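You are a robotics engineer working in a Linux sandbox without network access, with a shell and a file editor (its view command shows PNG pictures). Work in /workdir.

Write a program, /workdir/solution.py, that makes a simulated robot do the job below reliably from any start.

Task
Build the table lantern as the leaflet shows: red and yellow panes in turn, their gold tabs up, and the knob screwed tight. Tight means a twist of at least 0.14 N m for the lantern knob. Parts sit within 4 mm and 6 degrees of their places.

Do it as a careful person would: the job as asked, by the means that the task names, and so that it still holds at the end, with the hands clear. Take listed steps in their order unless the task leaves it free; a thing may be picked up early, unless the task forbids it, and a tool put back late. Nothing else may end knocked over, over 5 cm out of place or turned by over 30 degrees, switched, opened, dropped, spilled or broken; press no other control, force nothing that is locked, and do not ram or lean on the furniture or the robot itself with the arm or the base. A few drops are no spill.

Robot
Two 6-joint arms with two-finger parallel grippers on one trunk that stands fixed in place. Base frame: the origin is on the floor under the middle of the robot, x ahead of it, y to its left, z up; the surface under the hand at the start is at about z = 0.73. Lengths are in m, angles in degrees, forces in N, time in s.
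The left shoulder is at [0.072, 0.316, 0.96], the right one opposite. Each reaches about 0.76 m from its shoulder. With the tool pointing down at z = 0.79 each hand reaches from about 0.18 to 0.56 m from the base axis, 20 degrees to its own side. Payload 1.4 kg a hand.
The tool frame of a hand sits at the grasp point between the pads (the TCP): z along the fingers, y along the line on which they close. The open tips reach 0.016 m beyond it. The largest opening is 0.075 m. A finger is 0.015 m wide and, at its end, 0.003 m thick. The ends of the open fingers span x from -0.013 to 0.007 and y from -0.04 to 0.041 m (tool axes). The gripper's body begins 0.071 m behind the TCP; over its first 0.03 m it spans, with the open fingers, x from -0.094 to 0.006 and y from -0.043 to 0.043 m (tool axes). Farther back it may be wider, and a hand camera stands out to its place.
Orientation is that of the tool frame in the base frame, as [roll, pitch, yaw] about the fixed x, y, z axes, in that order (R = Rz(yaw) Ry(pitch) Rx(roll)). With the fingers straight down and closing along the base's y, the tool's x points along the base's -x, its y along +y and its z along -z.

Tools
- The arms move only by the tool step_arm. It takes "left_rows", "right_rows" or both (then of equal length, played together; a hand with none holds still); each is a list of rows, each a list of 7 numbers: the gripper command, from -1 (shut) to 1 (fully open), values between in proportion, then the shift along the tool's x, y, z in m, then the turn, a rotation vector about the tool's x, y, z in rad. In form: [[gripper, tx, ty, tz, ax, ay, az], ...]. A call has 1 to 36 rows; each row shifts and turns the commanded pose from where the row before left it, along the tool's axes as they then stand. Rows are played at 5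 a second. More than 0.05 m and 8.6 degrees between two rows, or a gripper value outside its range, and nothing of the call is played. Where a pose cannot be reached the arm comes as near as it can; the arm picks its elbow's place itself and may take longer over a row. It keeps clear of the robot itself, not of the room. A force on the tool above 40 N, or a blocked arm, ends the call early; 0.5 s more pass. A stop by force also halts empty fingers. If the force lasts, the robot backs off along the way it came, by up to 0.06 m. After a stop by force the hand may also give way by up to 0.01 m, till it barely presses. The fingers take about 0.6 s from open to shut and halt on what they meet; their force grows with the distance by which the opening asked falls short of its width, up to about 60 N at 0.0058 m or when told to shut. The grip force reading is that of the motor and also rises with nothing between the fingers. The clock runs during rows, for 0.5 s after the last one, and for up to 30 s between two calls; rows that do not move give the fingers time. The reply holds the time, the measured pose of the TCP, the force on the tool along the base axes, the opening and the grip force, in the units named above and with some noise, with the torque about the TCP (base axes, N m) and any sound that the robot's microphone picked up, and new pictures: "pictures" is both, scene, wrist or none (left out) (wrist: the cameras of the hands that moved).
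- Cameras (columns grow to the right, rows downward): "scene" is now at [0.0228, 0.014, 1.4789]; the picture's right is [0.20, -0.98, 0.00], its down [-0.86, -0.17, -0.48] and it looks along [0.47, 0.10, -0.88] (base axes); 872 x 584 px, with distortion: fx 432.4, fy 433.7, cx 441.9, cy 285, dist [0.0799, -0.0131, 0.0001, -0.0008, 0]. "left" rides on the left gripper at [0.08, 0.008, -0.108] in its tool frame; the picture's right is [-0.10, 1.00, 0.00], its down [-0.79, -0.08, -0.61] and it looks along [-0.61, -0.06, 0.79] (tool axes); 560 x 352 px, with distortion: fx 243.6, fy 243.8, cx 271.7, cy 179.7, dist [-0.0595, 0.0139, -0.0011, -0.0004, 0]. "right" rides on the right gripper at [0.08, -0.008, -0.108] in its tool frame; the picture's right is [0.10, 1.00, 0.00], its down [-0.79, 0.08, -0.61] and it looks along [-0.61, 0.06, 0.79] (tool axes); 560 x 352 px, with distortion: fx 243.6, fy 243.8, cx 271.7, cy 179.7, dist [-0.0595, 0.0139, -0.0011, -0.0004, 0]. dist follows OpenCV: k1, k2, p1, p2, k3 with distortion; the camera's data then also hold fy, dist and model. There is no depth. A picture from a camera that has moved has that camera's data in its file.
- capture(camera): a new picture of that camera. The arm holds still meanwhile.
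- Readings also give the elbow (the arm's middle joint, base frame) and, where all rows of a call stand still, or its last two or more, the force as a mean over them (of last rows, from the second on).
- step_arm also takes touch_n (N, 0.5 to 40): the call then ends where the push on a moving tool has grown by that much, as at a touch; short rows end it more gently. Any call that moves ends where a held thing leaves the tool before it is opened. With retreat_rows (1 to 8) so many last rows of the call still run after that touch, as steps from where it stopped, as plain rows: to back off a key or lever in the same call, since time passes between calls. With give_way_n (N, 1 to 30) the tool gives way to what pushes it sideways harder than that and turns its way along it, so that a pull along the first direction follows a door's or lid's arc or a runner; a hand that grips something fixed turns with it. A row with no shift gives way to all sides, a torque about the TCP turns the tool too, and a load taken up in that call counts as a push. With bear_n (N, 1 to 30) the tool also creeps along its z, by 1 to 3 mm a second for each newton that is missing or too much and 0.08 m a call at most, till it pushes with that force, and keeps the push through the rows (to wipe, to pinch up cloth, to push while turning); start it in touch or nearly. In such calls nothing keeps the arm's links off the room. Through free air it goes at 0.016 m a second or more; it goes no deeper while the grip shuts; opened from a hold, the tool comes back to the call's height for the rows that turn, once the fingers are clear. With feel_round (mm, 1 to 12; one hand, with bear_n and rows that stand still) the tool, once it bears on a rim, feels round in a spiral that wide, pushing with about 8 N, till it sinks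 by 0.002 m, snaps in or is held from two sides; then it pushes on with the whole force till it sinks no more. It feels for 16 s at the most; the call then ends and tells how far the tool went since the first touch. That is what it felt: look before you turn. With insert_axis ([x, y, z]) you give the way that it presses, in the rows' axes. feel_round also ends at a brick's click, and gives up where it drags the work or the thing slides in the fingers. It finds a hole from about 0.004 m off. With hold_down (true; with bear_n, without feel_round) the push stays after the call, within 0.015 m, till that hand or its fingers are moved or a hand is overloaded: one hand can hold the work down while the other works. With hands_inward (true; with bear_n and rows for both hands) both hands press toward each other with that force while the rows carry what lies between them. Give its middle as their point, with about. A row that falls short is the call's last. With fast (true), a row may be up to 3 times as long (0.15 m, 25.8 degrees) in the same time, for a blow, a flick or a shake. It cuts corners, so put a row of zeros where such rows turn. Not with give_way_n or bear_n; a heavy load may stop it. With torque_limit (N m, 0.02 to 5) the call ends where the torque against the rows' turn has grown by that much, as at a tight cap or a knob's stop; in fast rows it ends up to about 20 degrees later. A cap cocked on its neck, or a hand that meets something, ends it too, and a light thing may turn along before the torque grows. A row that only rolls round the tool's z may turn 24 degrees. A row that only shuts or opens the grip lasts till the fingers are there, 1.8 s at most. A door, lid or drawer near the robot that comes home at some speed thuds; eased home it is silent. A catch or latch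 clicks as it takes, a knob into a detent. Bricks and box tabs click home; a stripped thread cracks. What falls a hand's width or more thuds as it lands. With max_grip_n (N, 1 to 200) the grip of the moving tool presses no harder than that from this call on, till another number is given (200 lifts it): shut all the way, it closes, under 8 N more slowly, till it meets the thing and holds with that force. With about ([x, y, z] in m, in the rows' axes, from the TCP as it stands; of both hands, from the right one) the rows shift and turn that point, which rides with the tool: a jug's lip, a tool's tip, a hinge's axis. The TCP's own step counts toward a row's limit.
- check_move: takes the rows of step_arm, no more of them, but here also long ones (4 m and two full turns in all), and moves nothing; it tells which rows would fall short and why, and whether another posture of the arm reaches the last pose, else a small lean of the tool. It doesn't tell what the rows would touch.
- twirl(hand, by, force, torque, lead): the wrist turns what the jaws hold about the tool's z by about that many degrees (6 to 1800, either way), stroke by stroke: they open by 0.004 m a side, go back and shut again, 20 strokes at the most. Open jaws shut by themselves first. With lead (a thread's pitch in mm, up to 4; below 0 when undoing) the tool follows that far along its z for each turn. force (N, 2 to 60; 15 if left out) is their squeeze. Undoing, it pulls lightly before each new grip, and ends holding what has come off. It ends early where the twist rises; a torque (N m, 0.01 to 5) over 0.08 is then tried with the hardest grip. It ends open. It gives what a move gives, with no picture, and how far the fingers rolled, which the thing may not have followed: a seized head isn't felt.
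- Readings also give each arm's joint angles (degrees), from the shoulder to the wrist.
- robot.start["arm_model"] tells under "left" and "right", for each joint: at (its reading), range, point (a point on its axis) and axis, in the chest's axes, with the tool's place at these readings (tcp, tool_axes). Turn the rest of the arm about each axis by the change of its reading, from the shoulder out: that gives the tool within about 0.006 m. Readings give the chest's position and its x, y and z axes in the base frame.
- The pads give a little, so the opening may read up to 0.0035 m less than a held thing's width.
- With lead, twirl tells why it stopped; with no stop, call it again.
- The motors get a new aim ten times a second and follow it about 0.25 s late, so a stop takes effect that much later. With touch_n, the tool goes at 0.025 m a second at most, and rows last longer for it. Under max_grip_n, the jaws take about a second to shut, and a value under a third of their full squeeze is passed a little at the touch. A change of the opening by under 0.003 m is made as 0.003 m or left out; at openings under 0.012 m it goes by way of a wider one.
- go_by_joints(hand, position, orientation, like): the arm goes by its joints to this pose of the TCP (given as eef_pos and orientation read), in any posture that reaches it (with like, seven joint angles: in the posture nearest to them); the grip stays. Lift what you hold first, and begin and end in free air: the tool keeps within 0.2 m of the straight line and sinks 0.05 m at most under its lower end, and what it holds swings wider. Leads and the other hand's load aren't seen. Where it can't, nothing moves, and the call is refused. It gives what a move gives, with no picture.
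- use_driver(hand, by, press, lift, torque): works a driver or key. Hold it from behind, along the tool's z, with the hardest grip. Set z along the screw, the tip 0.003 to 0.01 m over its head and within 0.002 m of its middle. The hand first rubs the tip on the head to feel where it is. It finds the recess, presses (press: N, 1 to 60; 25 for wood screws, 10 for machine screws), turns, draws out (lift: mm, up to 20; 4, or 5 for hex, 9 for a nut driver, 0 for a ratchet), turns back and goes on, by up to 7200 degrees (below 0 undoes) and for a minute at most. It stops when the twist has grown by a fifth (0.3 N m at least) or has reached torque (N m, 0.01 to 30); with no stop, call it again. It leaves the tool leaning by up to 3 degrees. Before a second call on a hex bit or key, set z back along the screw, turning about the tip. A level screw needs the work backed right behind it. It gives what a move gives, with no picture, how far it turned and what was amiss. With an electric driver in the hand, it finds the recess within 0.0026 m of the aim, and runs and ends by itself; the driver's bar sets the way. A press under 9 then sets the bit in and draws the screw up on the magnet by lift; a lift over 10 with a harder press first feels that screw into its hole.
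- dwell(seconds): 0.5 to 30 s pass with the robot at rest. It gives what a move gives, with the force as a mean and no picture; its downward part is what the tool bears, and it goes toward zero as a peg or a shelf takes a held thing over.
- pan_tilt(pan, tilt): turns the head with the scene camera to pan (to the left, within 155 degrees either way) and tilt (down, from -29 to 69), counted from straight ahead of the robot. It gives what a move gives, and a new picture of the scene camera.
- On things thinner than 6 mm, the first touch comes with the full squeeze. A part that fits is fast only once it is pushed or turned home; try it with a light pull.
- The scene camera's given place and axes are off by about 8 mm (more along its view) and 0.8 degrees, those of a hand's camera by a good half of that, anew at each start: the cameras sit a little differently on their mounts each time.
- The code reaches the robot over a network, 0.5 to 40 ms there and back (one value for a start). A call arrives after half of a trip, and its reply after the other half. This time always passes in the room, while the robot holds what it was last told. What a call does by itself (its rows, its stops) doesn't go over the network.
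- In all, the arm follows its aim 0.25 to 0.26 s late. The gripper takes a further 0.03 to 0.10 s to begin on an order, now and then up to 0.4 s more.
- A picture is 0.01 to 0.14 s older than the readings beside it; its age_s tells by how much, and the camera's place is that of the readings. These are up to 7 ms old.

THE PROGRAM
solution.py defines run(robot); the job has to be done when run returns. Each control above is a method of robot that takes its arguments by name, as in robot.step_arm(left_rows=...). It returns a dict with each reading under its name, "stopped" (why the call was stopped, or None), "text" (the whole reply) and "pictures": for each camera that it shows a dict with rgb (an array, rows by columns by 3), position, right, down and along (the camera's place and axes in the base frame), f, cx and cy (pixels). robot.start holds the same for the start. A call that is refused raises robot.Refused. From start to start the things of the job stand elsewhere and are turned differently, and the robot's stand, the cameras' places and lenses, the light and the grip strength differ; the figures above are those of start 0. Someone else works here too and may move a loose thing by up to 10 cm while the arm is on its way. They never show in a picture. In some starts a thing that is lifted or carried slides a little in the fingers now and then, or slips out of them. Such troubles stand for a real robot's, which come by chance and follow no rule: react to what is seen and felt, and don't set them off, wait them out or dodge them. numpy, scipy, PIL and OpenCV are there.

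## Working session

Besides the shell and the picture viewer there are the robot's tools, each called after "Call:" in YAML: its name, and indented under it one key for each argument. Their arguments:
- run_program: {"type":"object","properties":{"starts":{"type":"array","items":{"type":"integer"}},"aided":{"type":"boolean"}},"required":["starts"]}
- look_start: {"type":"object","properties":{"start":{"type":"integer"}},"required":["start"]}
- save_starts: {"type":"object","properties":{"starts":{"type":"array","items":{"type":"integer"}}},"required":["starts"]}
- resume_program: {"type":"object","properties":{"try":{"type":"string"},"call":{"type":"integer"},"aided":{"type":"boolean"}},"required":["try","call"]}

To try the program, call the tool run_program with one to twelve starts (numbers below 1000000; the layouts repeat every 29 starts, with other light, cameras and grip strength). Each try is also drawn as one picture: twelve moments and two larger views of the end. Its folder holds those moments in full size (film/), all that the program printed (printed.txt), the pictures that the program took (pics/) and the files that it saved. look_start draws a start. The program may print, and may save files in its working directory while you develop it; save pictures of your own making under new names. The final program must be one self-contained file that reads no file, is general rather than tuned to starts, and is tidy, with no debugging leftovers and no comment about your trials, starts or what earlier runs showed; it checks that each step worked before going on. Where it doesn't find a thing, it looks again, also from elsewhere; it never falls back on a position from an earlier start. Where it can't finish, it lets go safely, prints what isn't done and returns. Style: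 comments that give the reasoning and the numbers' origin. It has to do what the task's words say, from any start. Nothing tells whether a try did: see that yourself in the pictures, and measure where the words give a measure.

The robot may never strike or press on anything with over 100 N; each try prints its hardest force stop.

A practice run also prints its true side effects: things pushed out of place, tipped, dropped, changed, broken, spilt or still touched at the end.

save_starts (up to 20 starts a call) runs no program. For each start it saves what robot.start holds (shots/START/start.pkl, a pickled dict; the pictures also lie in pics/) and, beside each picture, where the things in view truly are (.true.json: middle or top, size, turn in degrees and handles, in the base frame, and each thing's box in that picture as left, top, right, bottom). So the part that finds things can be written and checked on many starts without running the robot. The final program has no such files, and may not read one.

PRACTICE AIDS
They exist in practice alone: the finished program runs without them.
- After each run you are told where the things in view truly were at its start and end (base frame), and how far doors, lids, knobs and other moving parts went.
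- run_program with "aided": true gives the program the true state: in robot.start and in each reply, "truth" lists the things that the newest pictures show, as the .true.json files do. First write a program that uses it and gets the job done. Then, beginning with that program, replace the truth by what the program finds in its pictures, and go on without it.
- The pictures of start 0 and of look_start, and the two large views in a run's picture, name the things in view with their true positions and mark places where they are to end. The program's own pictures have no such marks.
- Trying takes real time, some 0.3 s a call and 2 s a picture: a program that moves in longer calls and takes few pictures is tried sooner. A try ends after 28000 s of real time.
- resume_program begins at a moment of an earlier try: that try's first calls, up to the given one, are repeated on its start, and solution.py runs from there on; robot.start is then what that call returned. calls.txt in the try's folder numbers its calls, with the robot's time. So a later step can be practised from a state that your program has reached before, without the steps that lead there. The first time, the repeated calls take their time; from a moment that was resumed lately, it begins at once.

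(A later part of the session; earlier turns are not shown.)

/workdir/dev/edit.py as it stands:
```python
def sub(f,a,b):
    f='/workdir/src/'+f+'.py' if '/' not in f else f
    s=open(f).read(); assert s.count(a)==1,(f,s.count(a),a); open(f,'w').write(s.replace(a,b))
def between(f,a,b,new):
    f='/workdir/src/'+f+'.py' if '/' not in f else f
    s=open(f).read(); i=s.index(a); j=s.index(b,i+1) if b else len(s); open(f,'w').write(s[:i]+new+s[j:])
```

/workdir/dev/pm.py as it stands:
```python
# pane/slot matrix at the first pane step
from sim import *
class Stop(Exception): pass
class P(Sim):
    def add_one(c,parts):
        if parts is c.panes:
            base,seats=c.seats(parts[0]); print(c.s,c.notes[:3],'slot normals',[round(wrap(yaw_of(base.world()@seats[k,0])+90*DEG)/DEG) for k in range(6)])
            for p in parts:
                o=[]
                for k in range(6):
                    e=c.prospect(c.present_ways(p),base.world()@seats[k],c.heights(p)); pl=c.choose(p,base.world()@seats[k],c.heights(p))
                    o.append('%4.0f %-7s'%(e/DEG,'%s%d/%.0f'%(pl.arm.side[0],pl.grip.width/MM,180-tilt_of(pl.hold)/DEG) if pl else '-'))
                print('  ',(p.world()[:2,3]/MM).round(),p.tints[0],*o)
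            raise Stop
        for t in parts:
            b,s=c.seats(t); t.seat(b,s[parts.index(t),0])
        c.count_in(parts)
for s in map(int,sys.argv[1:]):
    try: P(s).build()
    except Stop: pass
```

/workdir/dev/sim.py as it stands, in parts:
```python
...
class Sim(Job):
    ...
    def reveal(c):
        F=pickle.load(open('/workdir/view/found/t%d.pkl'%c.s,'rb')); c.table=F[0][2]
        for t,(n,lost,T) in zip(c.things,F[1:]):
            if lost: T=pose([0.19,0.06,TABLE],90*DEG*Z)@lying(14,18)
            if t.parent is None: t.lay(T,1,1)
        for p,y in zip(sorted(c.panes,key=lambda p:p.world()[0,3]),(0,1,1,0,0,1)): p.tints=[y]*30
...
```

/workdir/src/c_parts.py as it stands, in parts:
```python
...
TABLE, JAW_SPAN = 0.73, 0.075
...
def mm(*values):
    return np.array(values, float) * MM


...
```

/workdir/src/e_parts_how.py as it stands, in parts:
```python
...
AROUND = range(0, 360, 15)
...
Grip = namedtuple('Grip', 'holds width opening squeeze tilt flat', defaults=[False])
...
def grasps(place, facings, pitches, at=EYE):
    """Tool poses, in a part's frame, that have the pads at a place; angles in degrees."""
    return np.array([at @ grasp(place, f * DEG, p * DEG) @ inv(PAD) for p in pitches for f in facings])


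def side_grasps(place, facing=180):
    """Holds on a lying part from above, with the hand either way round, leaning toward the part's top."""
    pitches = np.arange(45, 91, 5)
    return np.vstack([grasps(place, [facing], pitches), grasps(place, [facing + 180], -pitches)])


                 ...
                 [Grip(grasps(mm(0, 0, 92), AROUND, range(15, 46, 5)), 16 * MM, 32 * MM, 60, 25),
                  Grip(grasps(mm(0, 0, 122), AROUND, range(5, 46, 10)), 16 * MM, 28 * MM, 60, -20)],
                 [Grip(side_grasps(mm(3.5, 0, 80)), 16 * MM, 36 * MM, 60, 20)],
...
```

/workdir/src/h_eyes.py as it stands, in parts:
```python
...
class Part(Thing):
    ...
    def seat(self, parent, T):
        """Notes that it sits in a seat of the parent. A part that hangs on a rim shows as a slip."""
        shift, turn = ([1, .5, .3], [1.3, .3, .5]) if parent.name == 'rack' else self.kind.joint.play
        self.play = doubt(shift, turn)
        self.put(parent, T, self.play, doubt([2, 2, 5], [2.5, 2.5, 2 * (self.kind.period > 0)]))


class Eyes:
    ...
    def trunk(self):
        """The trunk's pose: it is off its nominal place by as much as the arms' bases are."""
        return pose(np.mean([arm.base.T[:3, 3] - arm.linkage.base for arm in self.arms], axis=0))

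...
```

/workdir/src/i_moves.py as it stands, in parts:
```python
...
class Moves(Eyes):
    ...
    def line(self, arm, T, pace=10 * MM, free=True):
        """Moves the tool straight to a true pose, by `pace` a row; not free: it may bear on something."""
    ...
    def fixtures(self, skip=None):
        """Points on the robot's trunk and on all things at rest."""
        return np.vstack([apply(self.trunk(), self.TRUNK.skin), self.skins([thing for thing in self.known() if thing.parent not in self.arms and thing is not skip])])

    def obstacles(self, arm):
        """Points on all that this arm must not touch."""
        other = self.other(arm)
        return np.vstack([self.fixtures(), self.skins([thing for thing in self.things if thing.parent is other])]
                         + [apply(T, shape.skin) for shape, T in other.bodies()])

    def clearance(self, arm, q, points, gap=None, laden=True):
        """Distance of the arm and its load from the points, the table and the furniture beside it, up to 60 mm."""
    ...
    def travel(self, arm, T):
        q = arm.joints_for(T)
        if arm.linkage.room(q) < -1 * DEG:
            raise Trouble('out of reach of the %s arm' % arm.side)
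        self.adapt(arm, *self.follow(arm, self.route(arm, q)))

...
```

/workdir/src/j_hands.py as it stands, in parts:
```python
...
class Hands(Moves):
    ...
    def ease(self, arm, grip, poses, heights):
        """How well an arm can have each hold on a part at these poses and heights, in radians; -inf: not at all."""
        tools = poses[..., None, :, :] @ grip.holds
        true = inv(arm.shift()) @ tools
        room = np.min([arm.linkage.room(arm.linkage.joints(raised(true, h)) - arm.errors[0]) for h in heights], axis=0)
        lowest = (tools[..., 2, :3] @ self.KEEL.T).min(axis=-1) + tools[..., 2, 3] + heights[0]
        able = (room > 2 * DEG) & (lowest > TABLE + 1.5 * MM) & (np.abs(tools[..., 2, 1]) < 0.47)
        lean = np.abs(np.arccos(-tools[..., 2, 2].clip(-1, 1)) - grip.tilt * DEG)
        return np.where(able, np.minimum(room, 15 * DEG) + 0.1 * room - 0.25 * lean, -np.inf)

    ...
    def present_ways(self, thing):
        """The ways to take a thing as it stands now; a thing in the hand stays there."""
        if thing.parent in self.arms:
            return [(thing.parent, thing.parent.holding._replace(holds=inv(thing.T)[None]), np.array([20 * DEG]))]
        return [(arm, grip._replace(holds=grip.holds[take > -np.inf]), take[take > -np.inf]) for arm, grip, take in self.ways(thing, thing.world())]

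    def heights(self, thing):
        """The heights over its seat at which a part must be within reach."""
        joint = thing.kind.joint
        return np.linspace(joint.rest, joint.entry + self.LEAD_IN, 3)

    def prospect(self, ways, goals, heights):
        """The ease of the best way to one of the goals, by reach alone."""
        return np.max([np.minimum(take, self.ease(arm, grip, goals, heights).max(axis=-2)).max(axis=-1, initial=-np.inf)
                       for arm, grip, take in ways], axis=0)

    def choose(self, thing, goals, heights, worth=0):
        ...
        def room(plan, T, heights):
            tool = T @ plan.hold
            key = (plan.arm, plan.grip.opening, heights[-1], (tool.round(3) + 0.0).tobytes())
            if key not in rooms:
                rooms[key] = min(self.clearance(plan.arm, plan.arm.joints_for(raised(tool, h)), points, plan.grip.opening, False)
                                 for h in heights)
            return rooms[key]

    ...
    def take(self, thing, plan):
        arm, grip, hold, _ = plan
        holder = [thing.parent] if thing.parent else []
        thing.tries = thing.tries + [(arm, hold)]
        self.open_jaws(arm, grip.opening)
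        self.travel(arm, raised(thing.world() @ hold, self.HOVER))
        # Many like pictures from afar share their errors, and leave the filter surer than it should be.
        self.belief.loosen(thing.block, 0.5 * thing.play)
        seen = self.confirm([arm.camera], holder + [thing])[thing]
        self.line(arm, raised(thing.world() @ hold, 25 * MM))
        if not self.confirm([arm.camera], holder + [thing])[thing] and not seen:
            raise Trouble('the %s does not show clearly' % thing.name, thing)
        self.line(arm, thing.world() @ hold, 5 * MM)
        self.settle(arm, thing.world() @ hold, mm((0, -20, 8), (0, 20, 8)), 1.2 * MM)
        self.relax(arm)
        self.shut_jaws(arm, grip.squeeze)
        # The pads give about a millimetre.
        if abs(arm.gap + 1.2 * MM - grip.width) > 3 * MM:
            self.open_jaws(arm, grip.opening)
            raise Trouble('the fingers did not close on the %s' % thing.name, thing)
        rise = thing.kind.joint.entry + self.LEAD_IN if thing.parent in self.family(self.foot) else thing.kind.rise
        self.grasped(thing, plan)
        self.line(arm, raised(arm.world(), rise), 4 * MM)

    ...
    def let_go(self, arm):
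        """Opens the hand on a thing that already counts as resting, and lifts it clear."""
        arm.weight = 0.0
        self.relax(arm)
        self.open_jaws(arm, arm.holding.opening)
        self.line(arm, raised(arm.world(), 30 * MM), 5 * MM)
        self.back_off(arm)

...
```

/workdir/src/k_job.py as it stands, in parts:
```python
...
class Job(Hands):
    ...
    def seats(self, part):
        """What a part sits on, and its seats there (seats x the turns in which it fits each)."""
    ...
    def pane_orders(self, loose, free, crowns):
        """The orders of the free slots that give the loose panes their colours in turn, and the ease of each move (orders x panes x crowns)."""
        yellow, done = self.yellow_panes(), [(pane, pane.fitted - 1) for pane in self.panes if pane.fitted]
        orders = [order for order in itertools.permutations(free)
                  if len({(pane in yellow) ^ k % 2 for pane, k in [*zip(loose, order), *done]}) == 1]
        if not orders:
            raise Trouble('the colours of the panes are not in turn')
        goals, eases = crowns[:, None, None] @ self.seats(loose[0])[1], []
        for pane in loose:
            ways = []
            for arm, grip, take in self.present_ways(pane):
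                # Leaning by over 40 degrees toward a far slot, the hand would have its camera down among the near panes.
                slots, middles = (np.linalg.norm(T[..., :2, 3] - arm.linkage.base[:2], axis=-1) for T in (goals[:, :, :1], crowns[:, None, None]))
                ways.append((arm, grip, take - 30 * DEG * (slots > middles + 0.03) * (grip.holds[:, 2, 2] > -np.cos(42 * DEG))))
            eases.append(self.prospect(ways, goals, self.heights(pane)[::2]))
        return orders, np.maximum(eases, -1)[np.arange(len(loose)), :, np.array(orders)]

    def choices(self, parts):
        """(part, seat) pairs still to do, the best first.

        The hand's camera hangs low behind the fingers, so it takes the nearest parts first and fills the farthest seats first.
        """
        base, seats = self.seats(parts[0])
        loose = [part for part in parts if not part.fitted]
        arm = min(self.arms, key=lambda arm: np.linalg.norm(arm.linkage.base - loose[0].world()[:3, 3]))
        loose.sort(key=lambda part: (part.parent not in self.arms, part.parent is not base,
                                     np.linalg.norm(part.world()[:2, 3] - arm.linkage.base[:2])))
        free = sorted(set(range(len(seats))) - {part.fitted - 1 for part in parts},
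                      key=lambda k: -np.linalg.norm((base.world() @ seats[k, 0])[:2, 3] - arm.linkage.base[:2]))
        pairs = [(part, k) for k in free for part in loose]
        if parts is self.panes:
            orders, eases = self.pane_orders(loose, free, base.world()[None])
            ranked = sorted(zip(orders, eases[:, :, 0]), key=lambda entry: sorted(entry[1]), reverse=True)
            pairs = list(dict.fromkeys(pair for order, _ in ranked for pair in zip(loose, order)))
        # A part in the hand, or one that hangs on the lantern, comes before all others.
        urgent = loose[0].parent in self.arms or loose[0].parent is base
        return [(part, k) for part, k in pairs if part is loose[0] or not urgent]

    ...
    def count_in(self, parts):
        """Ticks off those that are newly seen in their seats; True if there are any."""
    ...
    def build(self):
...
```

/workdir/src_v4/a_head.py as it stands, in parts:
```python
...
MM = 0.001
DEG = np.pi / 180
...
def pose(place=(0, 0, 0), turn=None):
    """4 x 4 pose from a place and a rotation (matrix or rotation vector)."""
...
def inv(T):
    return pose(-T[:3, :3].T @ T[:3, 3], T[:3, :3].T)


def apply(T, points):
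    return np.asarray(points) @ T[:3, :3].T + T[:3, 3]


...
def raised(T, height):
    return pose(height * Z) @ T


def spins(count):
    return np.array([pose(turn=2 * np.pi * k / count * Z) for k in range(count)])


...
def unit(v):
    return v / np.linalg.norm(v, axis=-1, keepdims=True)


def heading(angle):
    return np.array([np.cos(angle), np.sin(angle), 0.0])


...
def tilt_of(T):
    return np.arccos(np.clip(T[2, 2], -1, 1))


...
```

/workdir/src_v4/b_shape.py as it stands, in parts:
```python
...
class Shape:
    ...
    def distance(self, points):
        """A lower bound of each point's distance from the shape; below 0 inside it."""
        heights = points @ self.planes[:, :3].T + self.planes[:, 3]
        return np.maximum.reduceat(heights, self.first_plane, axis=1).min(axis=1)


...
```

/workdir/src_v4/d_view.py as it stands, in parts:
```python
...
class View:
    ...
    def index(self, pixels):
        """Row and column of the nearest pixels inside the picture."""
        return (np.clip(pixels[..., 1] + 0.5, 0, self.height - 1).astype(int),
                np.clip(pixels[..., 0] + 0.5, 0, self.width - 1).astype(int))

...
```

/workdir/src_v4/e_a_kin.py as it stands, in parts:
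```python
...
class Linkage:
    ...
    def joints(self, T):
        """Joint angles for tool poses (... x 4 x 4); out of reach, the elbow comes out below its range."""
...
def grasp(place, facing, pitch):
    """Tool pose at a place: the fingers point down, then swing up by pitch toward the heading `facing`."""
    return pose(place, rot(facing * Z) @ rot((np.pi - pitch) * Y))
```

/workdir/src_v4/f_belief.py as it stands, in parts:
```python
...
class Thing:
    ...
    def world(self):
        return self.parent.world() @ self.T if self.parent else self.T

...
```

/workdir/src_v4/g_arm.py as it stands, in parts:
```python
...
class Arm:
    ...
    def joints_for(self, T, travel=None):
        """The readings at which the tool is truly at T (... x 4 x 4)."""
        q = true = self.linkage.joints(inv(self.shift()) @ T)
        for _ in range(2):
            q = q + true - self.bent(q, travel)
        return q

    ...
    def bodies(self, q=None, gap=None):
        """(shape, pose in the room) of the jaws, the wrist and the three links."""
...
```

```bash
cd /workdir/dev; export OMP_NUM_THREADS=1 OPENBLAS_NUM_THREADS=1; python3 pm.py 9; grep -v watch /tmp/sim/9.txt | grep -A30 'take candle' | tail -22 | head -14; cat > last.py <<'E'
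# why is there no plan for what is left?
from sim import *
s=int(sys.argv[1]); c=Sim(s); c.t0=0
def shunt(part,goals=None):
    print(part.name,(part.world()[:3,3]/MM).round()); pts=c.fixtures(part)
    for arm,grip,take in c.present_ways(part):
        put=c.ease(arm,grip,goals,c.heights(part)) if len(take) else []
        rows=[]
        for i,h in enumerate(grip.holds):
            T=part.world()@h; g=put[:,i].argmax()
            cl=[c.clearance(arm,arm.joints_for(raised(T,z)),pts,grip.opening,False)/MM for z in(0,.035,.07)]
            cp=[c.clearance(arm,arm.joints_for(raised(goals[g]@h,z)),pts,grip.opening,False)/MM for z in c.heights(part)] if np.isfinite(put[g,i]) else [np.nan]
            rows.append((min(cl),'   %s w%.0f z%.0f head %.0f pitch %.0f take %.0f put %.0f clear %s put %s'%(arm.side,grip.width/MM,h[2,3]/MM,np.arctan2(T[1,2],T[0,2])/DEG,180-tilt_of(T)/DEG,take[i]/DEG,put[g,i]/DEG,np.round(cl,1),np.round(cp,1))))
        for r in sorted(rows,reverse=True)[:6]: print(r[1])
    sys.exit()
c.shunt=shunt; c.build()
E
python3 last.py 9 & python3 last.py 6; wait
```

```text
9 ['foot[406   7] conv -10.0', 'best 2.9 of 311', '[foot->[382 -12]]'] slot normals [3, 63, 123, -177, -117, -57]
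   [723. 323.] 1    8 -       -inf -          8 -          8 -          4 -          8 -      
   [673. 320.] 0   10 l60/45  -inf -         10 l60/45    10 l60/45     4 -         10 l60/45 
   [623. 318.] 0   10 l60/40  -inf -         13 l60/40    12 l60/40     4 -         12 l60/40 
   [573. 316.] 1   10 l60/50  -inf -         15 l60/30    12 l60/45     4 -         12 l60/45 
   [523. 314.] 1   10 l60/50  -inf -         17 l60/25    12 l60/45     4 -         12 l60/45 
   [473. 312.] 0   10 l60/50     3 l5/25     17 l60/25    12 l60/45     4 l5/30     12 l60/45 
Trouble: no hand can handle the pane where it is
Trouble: no hand can handle the pane where it is
Trouble: no hand can handle the pane where it is
--
     50s cpu   4 take candle right w38 tilt 25 room 39 clear 37.4
     72s cpu   5   insert room 18 clear 26.5
     87s cpu  10 take post left w16 tilt 5 room 30 clear 7.7
    107s cpu  12   insert room 19 clear 26.7
    119s cpu  15 take post left w16 tilt 25 room 23 clear 11.5
    139s cpu  16   insert room 33 clear 37.1
    156s cpu  20 take post left w16 tilt 25 room 26 clear 15.1
    179s cpu  21   insert room 33 clear 36.9
    192s cpu  24 take post left w16 tilt 25 room 33 clear 22.4
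    212s cpu  25   insert room 39 clear 42.9
pane [723. 323. 744.]
   left w60 z152 head 2 pitch 50 take -2 put -inf clear [27.4 27.4 29.3] put [nan]
   left w60 z152 head 2 pitch 55 take 5 put -0 clear [26.5 26.3 26.3] put [-11.   28.   26.6]
   left w60 z151 head 2 pitch 60 take 8 put 4 clear [26.2 26.  26. ] put [-14.8  28.3  27.5]
post [181. 324. 750.]
   left w16 z100 head 97 pitch 15 take 13 put 16 clear [-10.7 -11.7  25.9] put [25.9 33.5 45.5]
   left w16 z99 head 97 pitch 25 take 12 put 19 clear [-12.  -12.   24.7] put [23.6 29.6 35.6]
   left w16 z100 head 97 pitch 20 take 13 put 18 clear [-11.2 -12.   24.5] put [17.3 25.5 35.4]
   left w16 z100 head -68 pitch 20 take 14 put 18 clear [-11.8 -12.8  24.6] put [17.3 25.5 35.4]
   left w16 z99 head -83 pitch 25 take 6 put 19 clear [-12.9  -8.8  23.7] put [23.6 29.6 35.6]
   left w16 z100 head -68 pitch 15 take 14 put 16 clear [ -9.9 -12.9  25.9] put [25.9 33.5 45.5]
   left w16 z130 head 67 pitch 5 take 8 put 12 clear [-4.3 25.5 27.7] put [43.5 49.4 51.7]
   left w16 z130 head -38 pitch 5 take 9 put 12 clear [-4.6 25.5 27.9] put [43.5 49.4 51.7]
   left w16 z130 head 82 pitch 5 take 6 put 12 clear [-7.8 25.4 27.3] put [43.5 49.4 51.7]
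   left w16 z130 head -53 pitch 5 take 7 put 12 clear [-8.4 25.4 27.6] put [43.5 49.4 51.7]
   left w16 z130 head 52 pitch 5 take 9 put 12 clear [-10.4  -4.7  28. ] put [43.5 49.4 51.7]
   left w16 z130 head -68 pitch 5 take 5 put 12 clear [-11.2  25.4  27.8] put [43.5 49.4 51.7]
   right w16 z98 head 97 pitch 45 take 5 put 13 clear [-4.3 -0.4 21.8] put [15.1 25.2 35.3]
   right w16 z98 head 52 pitch 45 take -1 put 13 clear [-14.   -0.7  21.9] put [15.1 25.2 35.3]
   right w16 z98 head 67 pitch 45 take 5 put 13 clear [-14.   -0.6  21.9] put [15.1 25.2 35.3]
   right w16 z98 head 82 pitch 45 take 7 put 13 clear [-14.2   0.4  22. ] put [15.1 25.2 35.3]
   right w16 z128 head 97 pitch 45 take -12 put 1 clear [-0.4 18.3 28.1] put [36.3 36.3 27.9]
   right w16 z128 head 82 pitch 45 take -8 put 1 clear [-1.2 18.6 27.2] put [36.3 36.3 27.9]
   right w16 z128 head 67 pitch 45 take -10 put 1 clear [-1.6 18.4 27.3] put [36.3 36.3 27.9]
```

```bash
cd /workdir/dev; export OMP_NUM_THREADS=1 OPENBLAS_NUM_THREADS=1; python3 - <<'E'
from edit import *
between('k_job',"        goals, eases = crowns[:, None, None]","    def choices(self","""        goals, eases = crowns[:, None, None] @ self.seats(loose[0])[1][:, :1], []
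        for pane in loose:
            ways = []
            for (arm, grip, take), turn in itertools.product(self.present_ways(pane), spins(2)):
                # Leaning outward by over 42 degrees, the hand would have its camera down among the panes opposite.
                holds = turn @ grip.holds
                ways.append((arm, grip._replace(holds=holds), take - 30 * DEG * (holds[:, 1, 2] > np.sin(42 * DEG))))
            eases.append(self.prospect(ways, goals, self.heights(pane)[::2]))
        return orders, np.maximum(eases, -1)[np.arange(len(loose)), :, np.array(orders)]

""")
sub('e_parts_how',"Grip(grasps(mm(0, 0, 122), AROUND, range(5, 46, 10)), 16 * MM, 28 * MM, 60, -20)]","Grip(grasps(mm(0, 0, 138), AROUND, range(5, 46, 10)), 9.5 * MM, 24 * MM, 60, -10)]")
E
(V=1 timeout 550 python3 sim.py 9 > /tmp/sim/9.txt 2>&1 &  V=1 timeout 550 python3 sim.py 6 > /tmp/sim/6.txt 2>&1; wait); grep -v '^  ' /tmp/sim/9.txt /tmp/sim/6.txt; python3 pm.py 9
```

```text
/tmp/sim/9.txt:9 sim 729 cpu 41 calls 344 pics 257 foot[406   7] conv -10.0 best 0.4 of 311 [foot->[382   3]] caL35/34 poL25/19 poL25/19 poL25/27 poL25/27 poL25/34 poL25/34 crR20/27 paL25/14 paL50/15 paL45/11 paL40/14 paL60/9 paL60/23 roR25/19 knR50/31 screwL 17
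/tmp/sim/6.txt:Trouble: no hand can handle the knob where it is
/tmp/sim/6.txt:Trouble: no hand can handle the knob where it is
/tmp/sim/6.txt:Trouble: no hand can handle the knob where it is
/tmp/sim/6.txt:Trouble: no hand can handle the knob where it is
/tmp/sim/6.txt:Trouble: no hand can handle the knob where it is
/tmp/sim/6.txt:6 sim 705 cpu 78 calls 308 pics 243 foot[354 145] conv 13.0 caR25/18 poL5/15 poL5/20 poL25/33 poL25/39 poL25/39 poL25/39 crL20/36 paL25/14 paL30/19 paL25/17 paL25/18 paL35/16 paL30/17 (blind) (blind) roR40/18 (blind) GAVE UP a step failed five times ['fit 1 x knob', 'screw the knob tight']
9 ['foot[406   7] conv -10.0', 'best 0.4 of 311', '[foot->[382   3]]'] slot normals [15, 75, 135, -165, -105, -45]
   [723. 323.] 1    8 -       -inf -          8 -          0 -          8 -          8 -      
   [673. 320.] 0   10 l60/45  -inf -         10 l60/45     0 l60/45     9 l60/45    10 l60/45 
   [623. 318.] 0   10 l60/40  -inf -         13 l60/40     0 l60/45     9 l60/45    12 l60/40 
   [573. 316.] 1   10 l60/50  -inf -         15 l60/30     0 l60/60     9 l60/50    12 l60/40 
   [523. 314.] 1   10 l60/50  -inf -         17 l60/25     0 l60/60     9 l60/50    12 l60/40 
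   [473. 312.] 0   10 l60/50     5 l5/25     17 l60/25     5 l5/20      9 l60/50    12 l60/40 
```

```bash
cd /workdir/dev; export OMP_NUM_THREADS=1 OPENBLAS_NUM_THREADS=1; cat > kg.py <<'E'
from sim import *
c=Sim(6); c.reveal(); k=c.knob; pts=c.fixtures(k); print(k.world()[:3,3],c.trunk()[:3,3])
for roll in (13,25,30,35,40):
  for sg in (1,-1):
    for dz,op in((3.5,38),(5,34)):
        g=Grip(pose(turn=sg*roll*DEG*Z)@side_grasps(mm(dz,0,11)),.028,op*MM,30,0)
        rows=[]
        for arm in c.arms:
            for h in g.holds:
                T=k.world()@h; room=min(arm.linkage.room(arm.joints_for(raised(T,z))) for z in(0,.07))
                if room>2*DEG:
                    q=arm.joints_for(T); B=arm.bodies(q,g.opening)
                    tr=min(s.distance(apply(inv(P),pts)).min() for s,P in B); tab=apply(B[0][1],B[0][0].corners)[:,2].min()-TABLE
                    rows.append((round(tr/MM,1),round(tab/MM,1),arm.side,round(180-tilt_of(h)/DEG),round(room/DEG)))
        print(sg*roll,dz,op,sorted(rows,reverse=True)[:3])
E
python3 kg.py
```

```text
[0.1896 0.0391 0.744 ] [0.005 0.    0.   ]
13 3.5 38 [(np.float64(-9.0), np.float64(5.7), 'left', 90, 33), (np.float64(-9.6), np.float64(5.2), 'left', 85, 34), (np.float64(-10.5), np.float64(4.8), 'left', 80, 36)]
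13 5 34 [(np.float64(-8.5), np.float64(7.6), 'left', 90, 33), (np.float64(-8.9), np.float64(7.1), 'left', 85, 34), (np.float64(-9.5), np.float64(6.7), 'left', 80, 36)]
-13 3.5 38 [(np.float64(-18.6), np.float64(4.4), 'left', 75, 33), (np.float64(-19.2), np.float64(4.1), 'left', 70, 27), (np.float64(-19.4), np.float64(4.8), 'left', 80, 38)]
-13 5 34 [(np.float64(-17.6), np.float64(6.3), 'left', 75, 33), (np.float64(-17.9), np.float64(6.7), 'left', 80, 38), (np.float64(-18.3), np.float64(6.0), 'left', 70, 27)]
25 3.5 38 [(np.float64(5.0), np.float64(1.6), 'left', 90, 31), (np.float64(4.9), np.float64(1.1), 'left', 85, 32), (np.float64(4.7), np.float64(0.7), 'left', 80, 34)]
25 5 34 [(np.float64(6.7), np.float64(3.8), 'left', 90, 31), (np.float64(6.1), np.float64(3.3), 'left', 85, 32), (np.float64(5.5), np.float64(2.9), 'left', 80, 34)]
-25 3.5 38 [(np.float64(-27.0), np.float64(0.4), 'left', 75, 31), (np.float64(-27.6), np.float64(0.1), 'left', 70, 25), (np.float64(-27.8), np.float64(0.7), 'left', 80, 36)]
-25 5 34 [(np.float64(-26.3), np.float64(2.9), 'left', 80, 36), (np.float64(-26.3), np.float64(2.6), 'left', 75, 31), (np.float64(-26.5), np.float64(2.3), 'left', 70, 25)]
30 3.5 38 [(np.float64(6.6), np.float64(0.0), 'left', 90, 28), (np.float64(6.5), np.float64(-0.4), 'left', 85, 31), (np.float64(6.4), np.float64(-0.8), 'left', 80, 33)]
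30 5 34 [(np.float64(8.8), np.float64(2.3), 'left', 90, 28), (np.float64(8.7), np.float64(1.9), 'left', 85, 31), (np.float64(8.6), np.float64(1.5), 'left', 80, 33)]
-30 3.5 38 [(np.float64(-30.5), np.float64(-0.8), 'left', 80, 36), (np.float64(-31.6), np.float64(-1.1), 'left', 75, 30), (np.float64(-31.7), np.float64(-1.4), 'left', 70, 25)]
-30 5 34 [(np.float64(-29.0), np.float64(1.5), 'left', 80, 36), (np.float64(-30.1), np.float64(1.2), 'left', 75, 30), (np.float64(-30.3), np.float64(0.9), 'left', 70, 25)]
35 3.5 38 [(np.float64(8.0), np.float64(-1.4), 'left', 90, 24), (np.float64(7.8), np.float64(-1.8), 'left', 85, 29), (np.float64(7.7), np.float64(-2.2), 'left', 80, 32)]
35 5 34 [(np.float64(10.2), np.float64(0.9), 'left', 90, 24), (np.float64(9.8), np.float64(0.5), 'left', 85, 29), (np.float64(9.2), np.float64(0.2), 'left', 80, 32)]
-35 3.5 38 [(np.float64(-33.9), np.float64(-2.2), 'left', 80, 36), (np.float64(-34.0), np.float64(-2.3), 'right', 80, 25), (np.float64(-34.2), np.float64(-2.8), 'left', 70, 25)]
-35 5 34 [(np.float64(-33.7), np.float64(-0.4), 'left', 70, 25), (np.float64(-34.2), np.float64(0.2), 'left', 80, 36), (np.float64(-34.2), np.float64(0.0), 'right', 80, 25)]
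40 3.5 38 [(np.float64(9.1), np.float64(-2.8), 'left', 90, 20), (np.float64(9.0), np.float64(-3.1), 'left', 85, 25), (np.float64(8.8), np.float64(-3.5), 'left', 80, 30)]
40 5 34 [(np.float64(10.8), np.float64(-0.3), 'left', 90, 19), (np.float64(10.5), np.float64(-0.7), 'left', 85, 24), (np.float64(10.3), np.float64(-1.0), 'left', 80, 29)]
-40 3.5 38 [(np.float64(-33.2), np.float64(-3.5), 'left', 80, 37), (np.float64(-33.7), np.float64(-4.2), 'left', 65, 20), (np.float64(-34.9), np.float64(-4.3), 'left', 60, 15)]
-40 5 34 [(np.float64(-33.4), np.float64(-1.0), 'left', 80, 37), (np.float64(-34.3), np.float64(-1.8), 'left', 65, 20), (np.float64(-35.1), np.float64(-0.8), 'right', 85, 28)]
```

```bash
cd /workdir/dev; export OMP_NUM_THREADS=1 OPENBLAS_NUM_THREADS=1; python3 - <<'E'
from edit import *
sub('a_head',"def spins(count):",'''def backed(tools, height):
    """Tool poses (... x 4 x 4) raised within the plane between the jaws, so that these keep clear of what they straddle."""
    tools, across = tools.copy(), tools[..., :3, 1]
    tools[..., :3, 3] += height * (Z - across * across[..., 2:])
    return tools


def spins(count):''')
sub('j_hands',"arm.linkage.joints(raised(true, h))","arm.linkage.joints(backed(true, h))")
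sub('j_hands',"plan.arm.joints_for(raised(tool, h))","plan.arm.joints_for(backed(tool, h))")
sub('j_hands',"self.travel(arm, raised(thing.world() @ hold, self.HOVER))","self.travel(arm, backed(thing.world() @ hold, self.HOVER))")
sub('j_hands',"self.line(arm, raised(thing.world() @ hold, 25 * MM))","self.line(arm, backed(thing.world() @ hold, 25 * MM))")
sub('j_hands',"self.line(arm, raised(arm.world(), rise), 4 * MM)","self.line(arm, (raised if holder else backed)(arm.world(), rise), 4 * MM)")
sub('j_hands',"self.line(arm, raised(arm.world(), 30 * MM), 5 * MM)","self.line(arm, backed(arm.world(), 30 * MM), 5 * MM)")
E
cat > bl.py <<'E'
from sim import *
class B(Sim):
    def add_one(c,parts):
        if parts[0].name in('roof','knob'): return super().add_one(parts)
        for t in parts:
            b,s=c.seats(t); t.seat(b,s[parts.index(t),0])
        c.count_in(parts)
    def screw(c): c.tight=True
    def watch(c,arm,target,dip,across=None,busy=(),wanted=()):
        r=super().watch(arm,target,dip,across,busy,wanted)
        if len(busy) and r:
            s=target-arm.camera.world()[:3,3]; c.notes.append('{d%.2f dip%.0f x%.0f}'%(np.linalg.norm(s),np.arcsin(-unit(s)[2])/DEG,np.arcsin(abs(np.sin(np.arctan2(s[1],s[0])-across)))/DEG))
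        if not r and os.environ.get('WHY'):
            o=[]
            pts=np.vstack([c.obstacles(arm)]+[apply(T,s.skin) for s,T in busy])
            for f,dn,d in itertools.product(AROUND,range(-10,70,10),np.arange(.18,.7,.05)):
                sight=np.cos(dn*DEG)*heading(f*DEG)-np.sin(dn*DEG)*Z; T=grasp(target-d*sight,f*DEG,(72-dn)*DEG)@pose(-arm.mount[:3,3]); q=arm.joints_for(T)
                if arm.linkage.room(q)>3*DEG: o.append((round(c.clearance(arm,q,pts,JAW_SPAN)/MM),f,dn,round(d,2)))
            print(arm.side,target,len(o),sorted(o,reverse=True)[:12])
        return r
for s in map(int,sys.argv[1:]):
    c=B(s); c.t0=0
    try: c.build()
    except Trouble as e: c.notes.append(str(e))
    print(s,*c.notes,flush=True)
E
WHY=1 python3 bl.py 6 17 | sed 's/np.float64//g' & WHY=1 python3 bl.py 3 25 | sed 's/np.float64//g'; wait
```

```text
3 foot[357  25] conv 12.9 {d0.33 dip30 x44} roR25/20 {d0.28 dip10 x76} knR45/18
right [ 0.2141 -0.3338  0.744 ] 138 [(33, 255, 60, (0.33)), (30, 270, 60, (0.33)), (30, 75, 60, (0.33)), (29, 285, 60, (0.33)), (29, 285, 50, (0.33)), (28, 60, 60, (0.33)), (22, 255, 60, (0.28)), (15, 270, 60, (0.28)), (14, 270, 50, (0.28)), (13, 255, 50, (0.23)), (8, 285, 60, (0.28)), (8, 240, 60, (0.23))]
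left [ 0.2141 -0.3338  0.744 ] 340 [(45, 285, 30, (0.48)), (44, 285, 40, (0.68)), (44, 285, 40, (0.63)), (42, 270, 30, (0.58)), (35, 285, 30, (0.53)), (33, 285, 30, (0.43)), (31, 270, 30, (0.63)), (30, 285, 30, (0.58)), (30, 270, 30, (0.68)), (29, 270, 20, (0.58)), (28, 285, 40, (0.58)), (28, 270, 30, (0.53))]
25 foot[411  70] conv 11.6 {d0.33 dip30 x50} roR35/17 (blind) (blind) {d0.28 dip20 x65} knR50/25
left [0.3544 0.1445 0.9275] 198 [(32, 300, 20, (0.28)), (32, 300, 10, (0.28)), (32, 0, 10, (0.28)), (31, 300, 40, (0.33)), (31, 300, 30, (0.33)), (30, 330, 20, (0.38)), (30, 0, 20, (0.33)), (29, 330, 40, (0.33)), (29, 315, 40, (0.33)), (27, 345, 20, (0.28)), (27, 285, 20, (0.28)), (26, 345, 30, (0.33))]
left [0.3544 0.1445 0.9275] 198 [(32, 300, 20, (0.28)), (32, 300, 10, (0.28)), (32, 0, 10, (0.28)), (31, 300, 40, (0.33)), (31, 300, 30, (0.33)), (30, 330, 20, (0.38)), (30, 0, 20, (0.33)), (29, 330, 40, (0.33)), (29, 315, 40, (0.33)), (27, 345, 20, (0.28)), (27, 285, 20, (0.28)), (26, 345, 30, (0.33))]
left [0.1878 0.0594 0.744 ] 278 [(40, 345, 60, (0.38)), (38, 345, 60, (0.43)), (38, 330, 40, (0.38)), (37, 300, 60, (0.43)), (36, 330, 60, (0.38)), (35, 330, 60, (0.43)), (33, 315, 60, (0.33)), (33, 300, 60, (0.38)), (32, 315, 60, (0.43)), (30, 345, 50, (0.33)), (30, 330, 60, (0.33)), (30, 330, 50, (0.43))]
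Trouble: no hand can handle the knob where it is
Trouble: no hand can handle the knob where it is
Trouble: no hand can handle the knob where it is
Trouble: no hand can handle the knob where it is
Trouble: no hand can handle the knob where it is
6 foot[354 145] conv 13.0 (blind) (blind) roR40/18 (blind) a step failed five times
right [ 0.2115 -0.3387  0.744 ] 138 [(32, 255, 60, (0.33)), (30, 285, 50, (0.33)), (30, 270, 60, (0.33)), (30, 75, 60, (0.33)), (29, 60, 60, (0.33)), (28, 285, 60, (0.33)), (21, 255, 60, (0.28)), (13, 270, 60, (0.28)), (12, 270, 50, (0.28)), (10, 255, 50, (0.23)), (8, 285, 60, (0.28)), (8, 75, 60, (0.28))]
left [ 0.2115 -0.3387  0.744 ] 327 [(41, 285, 40, (0.68)), (36, 285, 30, (0.53)), (32, 285, 30, (0.43)), (30, 285, 30, (0.58)), (28, 285, 30, (0.48)), (28, 270, 30, (0.68)), (27, 285, 30, (0.63)), (27, 270, 20, (0.68)), (27, 270, 20, (0.63)), (26, 285, 30, (0.68)), (25, 285, 40, (0.63)), (25, 285, 20, (0.53))]
17 foot[357  70] conv 14.0 {d0.33 dip30 x61} roR35/22 (blind) (blind) {d0.28 dip20 x12} knR60/21
```

```bash
cd /workdir; ls; wc -l src/*; cat build.sh; ls runs | tail -5; ls dev
```

```text
build.sh
dev
pics
runs
shots
solution.py
src
src_v1
src_v2
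src_v3
src_v4
start0
view
   111 src/a_head.py
   131 src/b_shape.py
   198 src/c_parts.py
   187 src/d_view.py
    72 src/e_a_kin.py
    82 src/e_parts_how.py
   176 src/f_belief.py
   114 src/g_arm.py
   266 src/h_eyes.py
   280 src/i_moves.py
   251 src/j_hands.py
   352 src/k_job.py
  2220 total
#!/bin/sh
# build.sh            -> final solution.py ; build.sh EXP -> with dev hooks and dev/EXP.py
cd /workdir
if [ -z "$1" ]; then cat src/*.py > solution.py; else cat src/*.py dev/hooks.py $(for e in "$@"; do echo dev/$e.py; done) > solution.py; fi
python3 -c "import ast;ast.parse(open('solution.py').read())" && wc -l solution.py
030_start1
030_start10
030_start3
030_start7
031_start7
aided.py
base.py
bl.py
cal.py
cmp.py
common.py
cp.py
crop.py
d1.py
d2.py
d3.py
e1.py
e10.py
e11.py
e12.py
e13.py
e14.py
e2.py
e3.py
e4.py
e5.py
e6.py
e7.py
e8.py
e9.py
edit.py
events.py
f1.py
f2.py
f3.py
f4.py
fake.py
few.py
fr2.py
fr3.py
fr4.py
fric.py
full.py
heads.pkl
hooks.py
kg.py
kin.py
kn.py
last.py
lay.py
lg.sh
lib.py
models.py
mont.py
ov.py
p1.py
p2.py
p3.py
playback.py
pm.py
pnp_004_start4.pkl
pnp_005_start27.pkl
pnp_005_start28.pkl
probe.py
probe_eval.py
r1.py
r2.py
r3.py
r4.py
r5.py
r6.py
r7.py
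r8.py
rp.py
s1.py
shapefit.py
sim.py
st.py
surv.py
t1.pkl
t1.py
t10.py
t2.py
t3.py
t4.py
t5.py
t6.py
t7.py
t8.py
t9.py
top.py
tr.py
tri.py
truefound.py
w1.py
```

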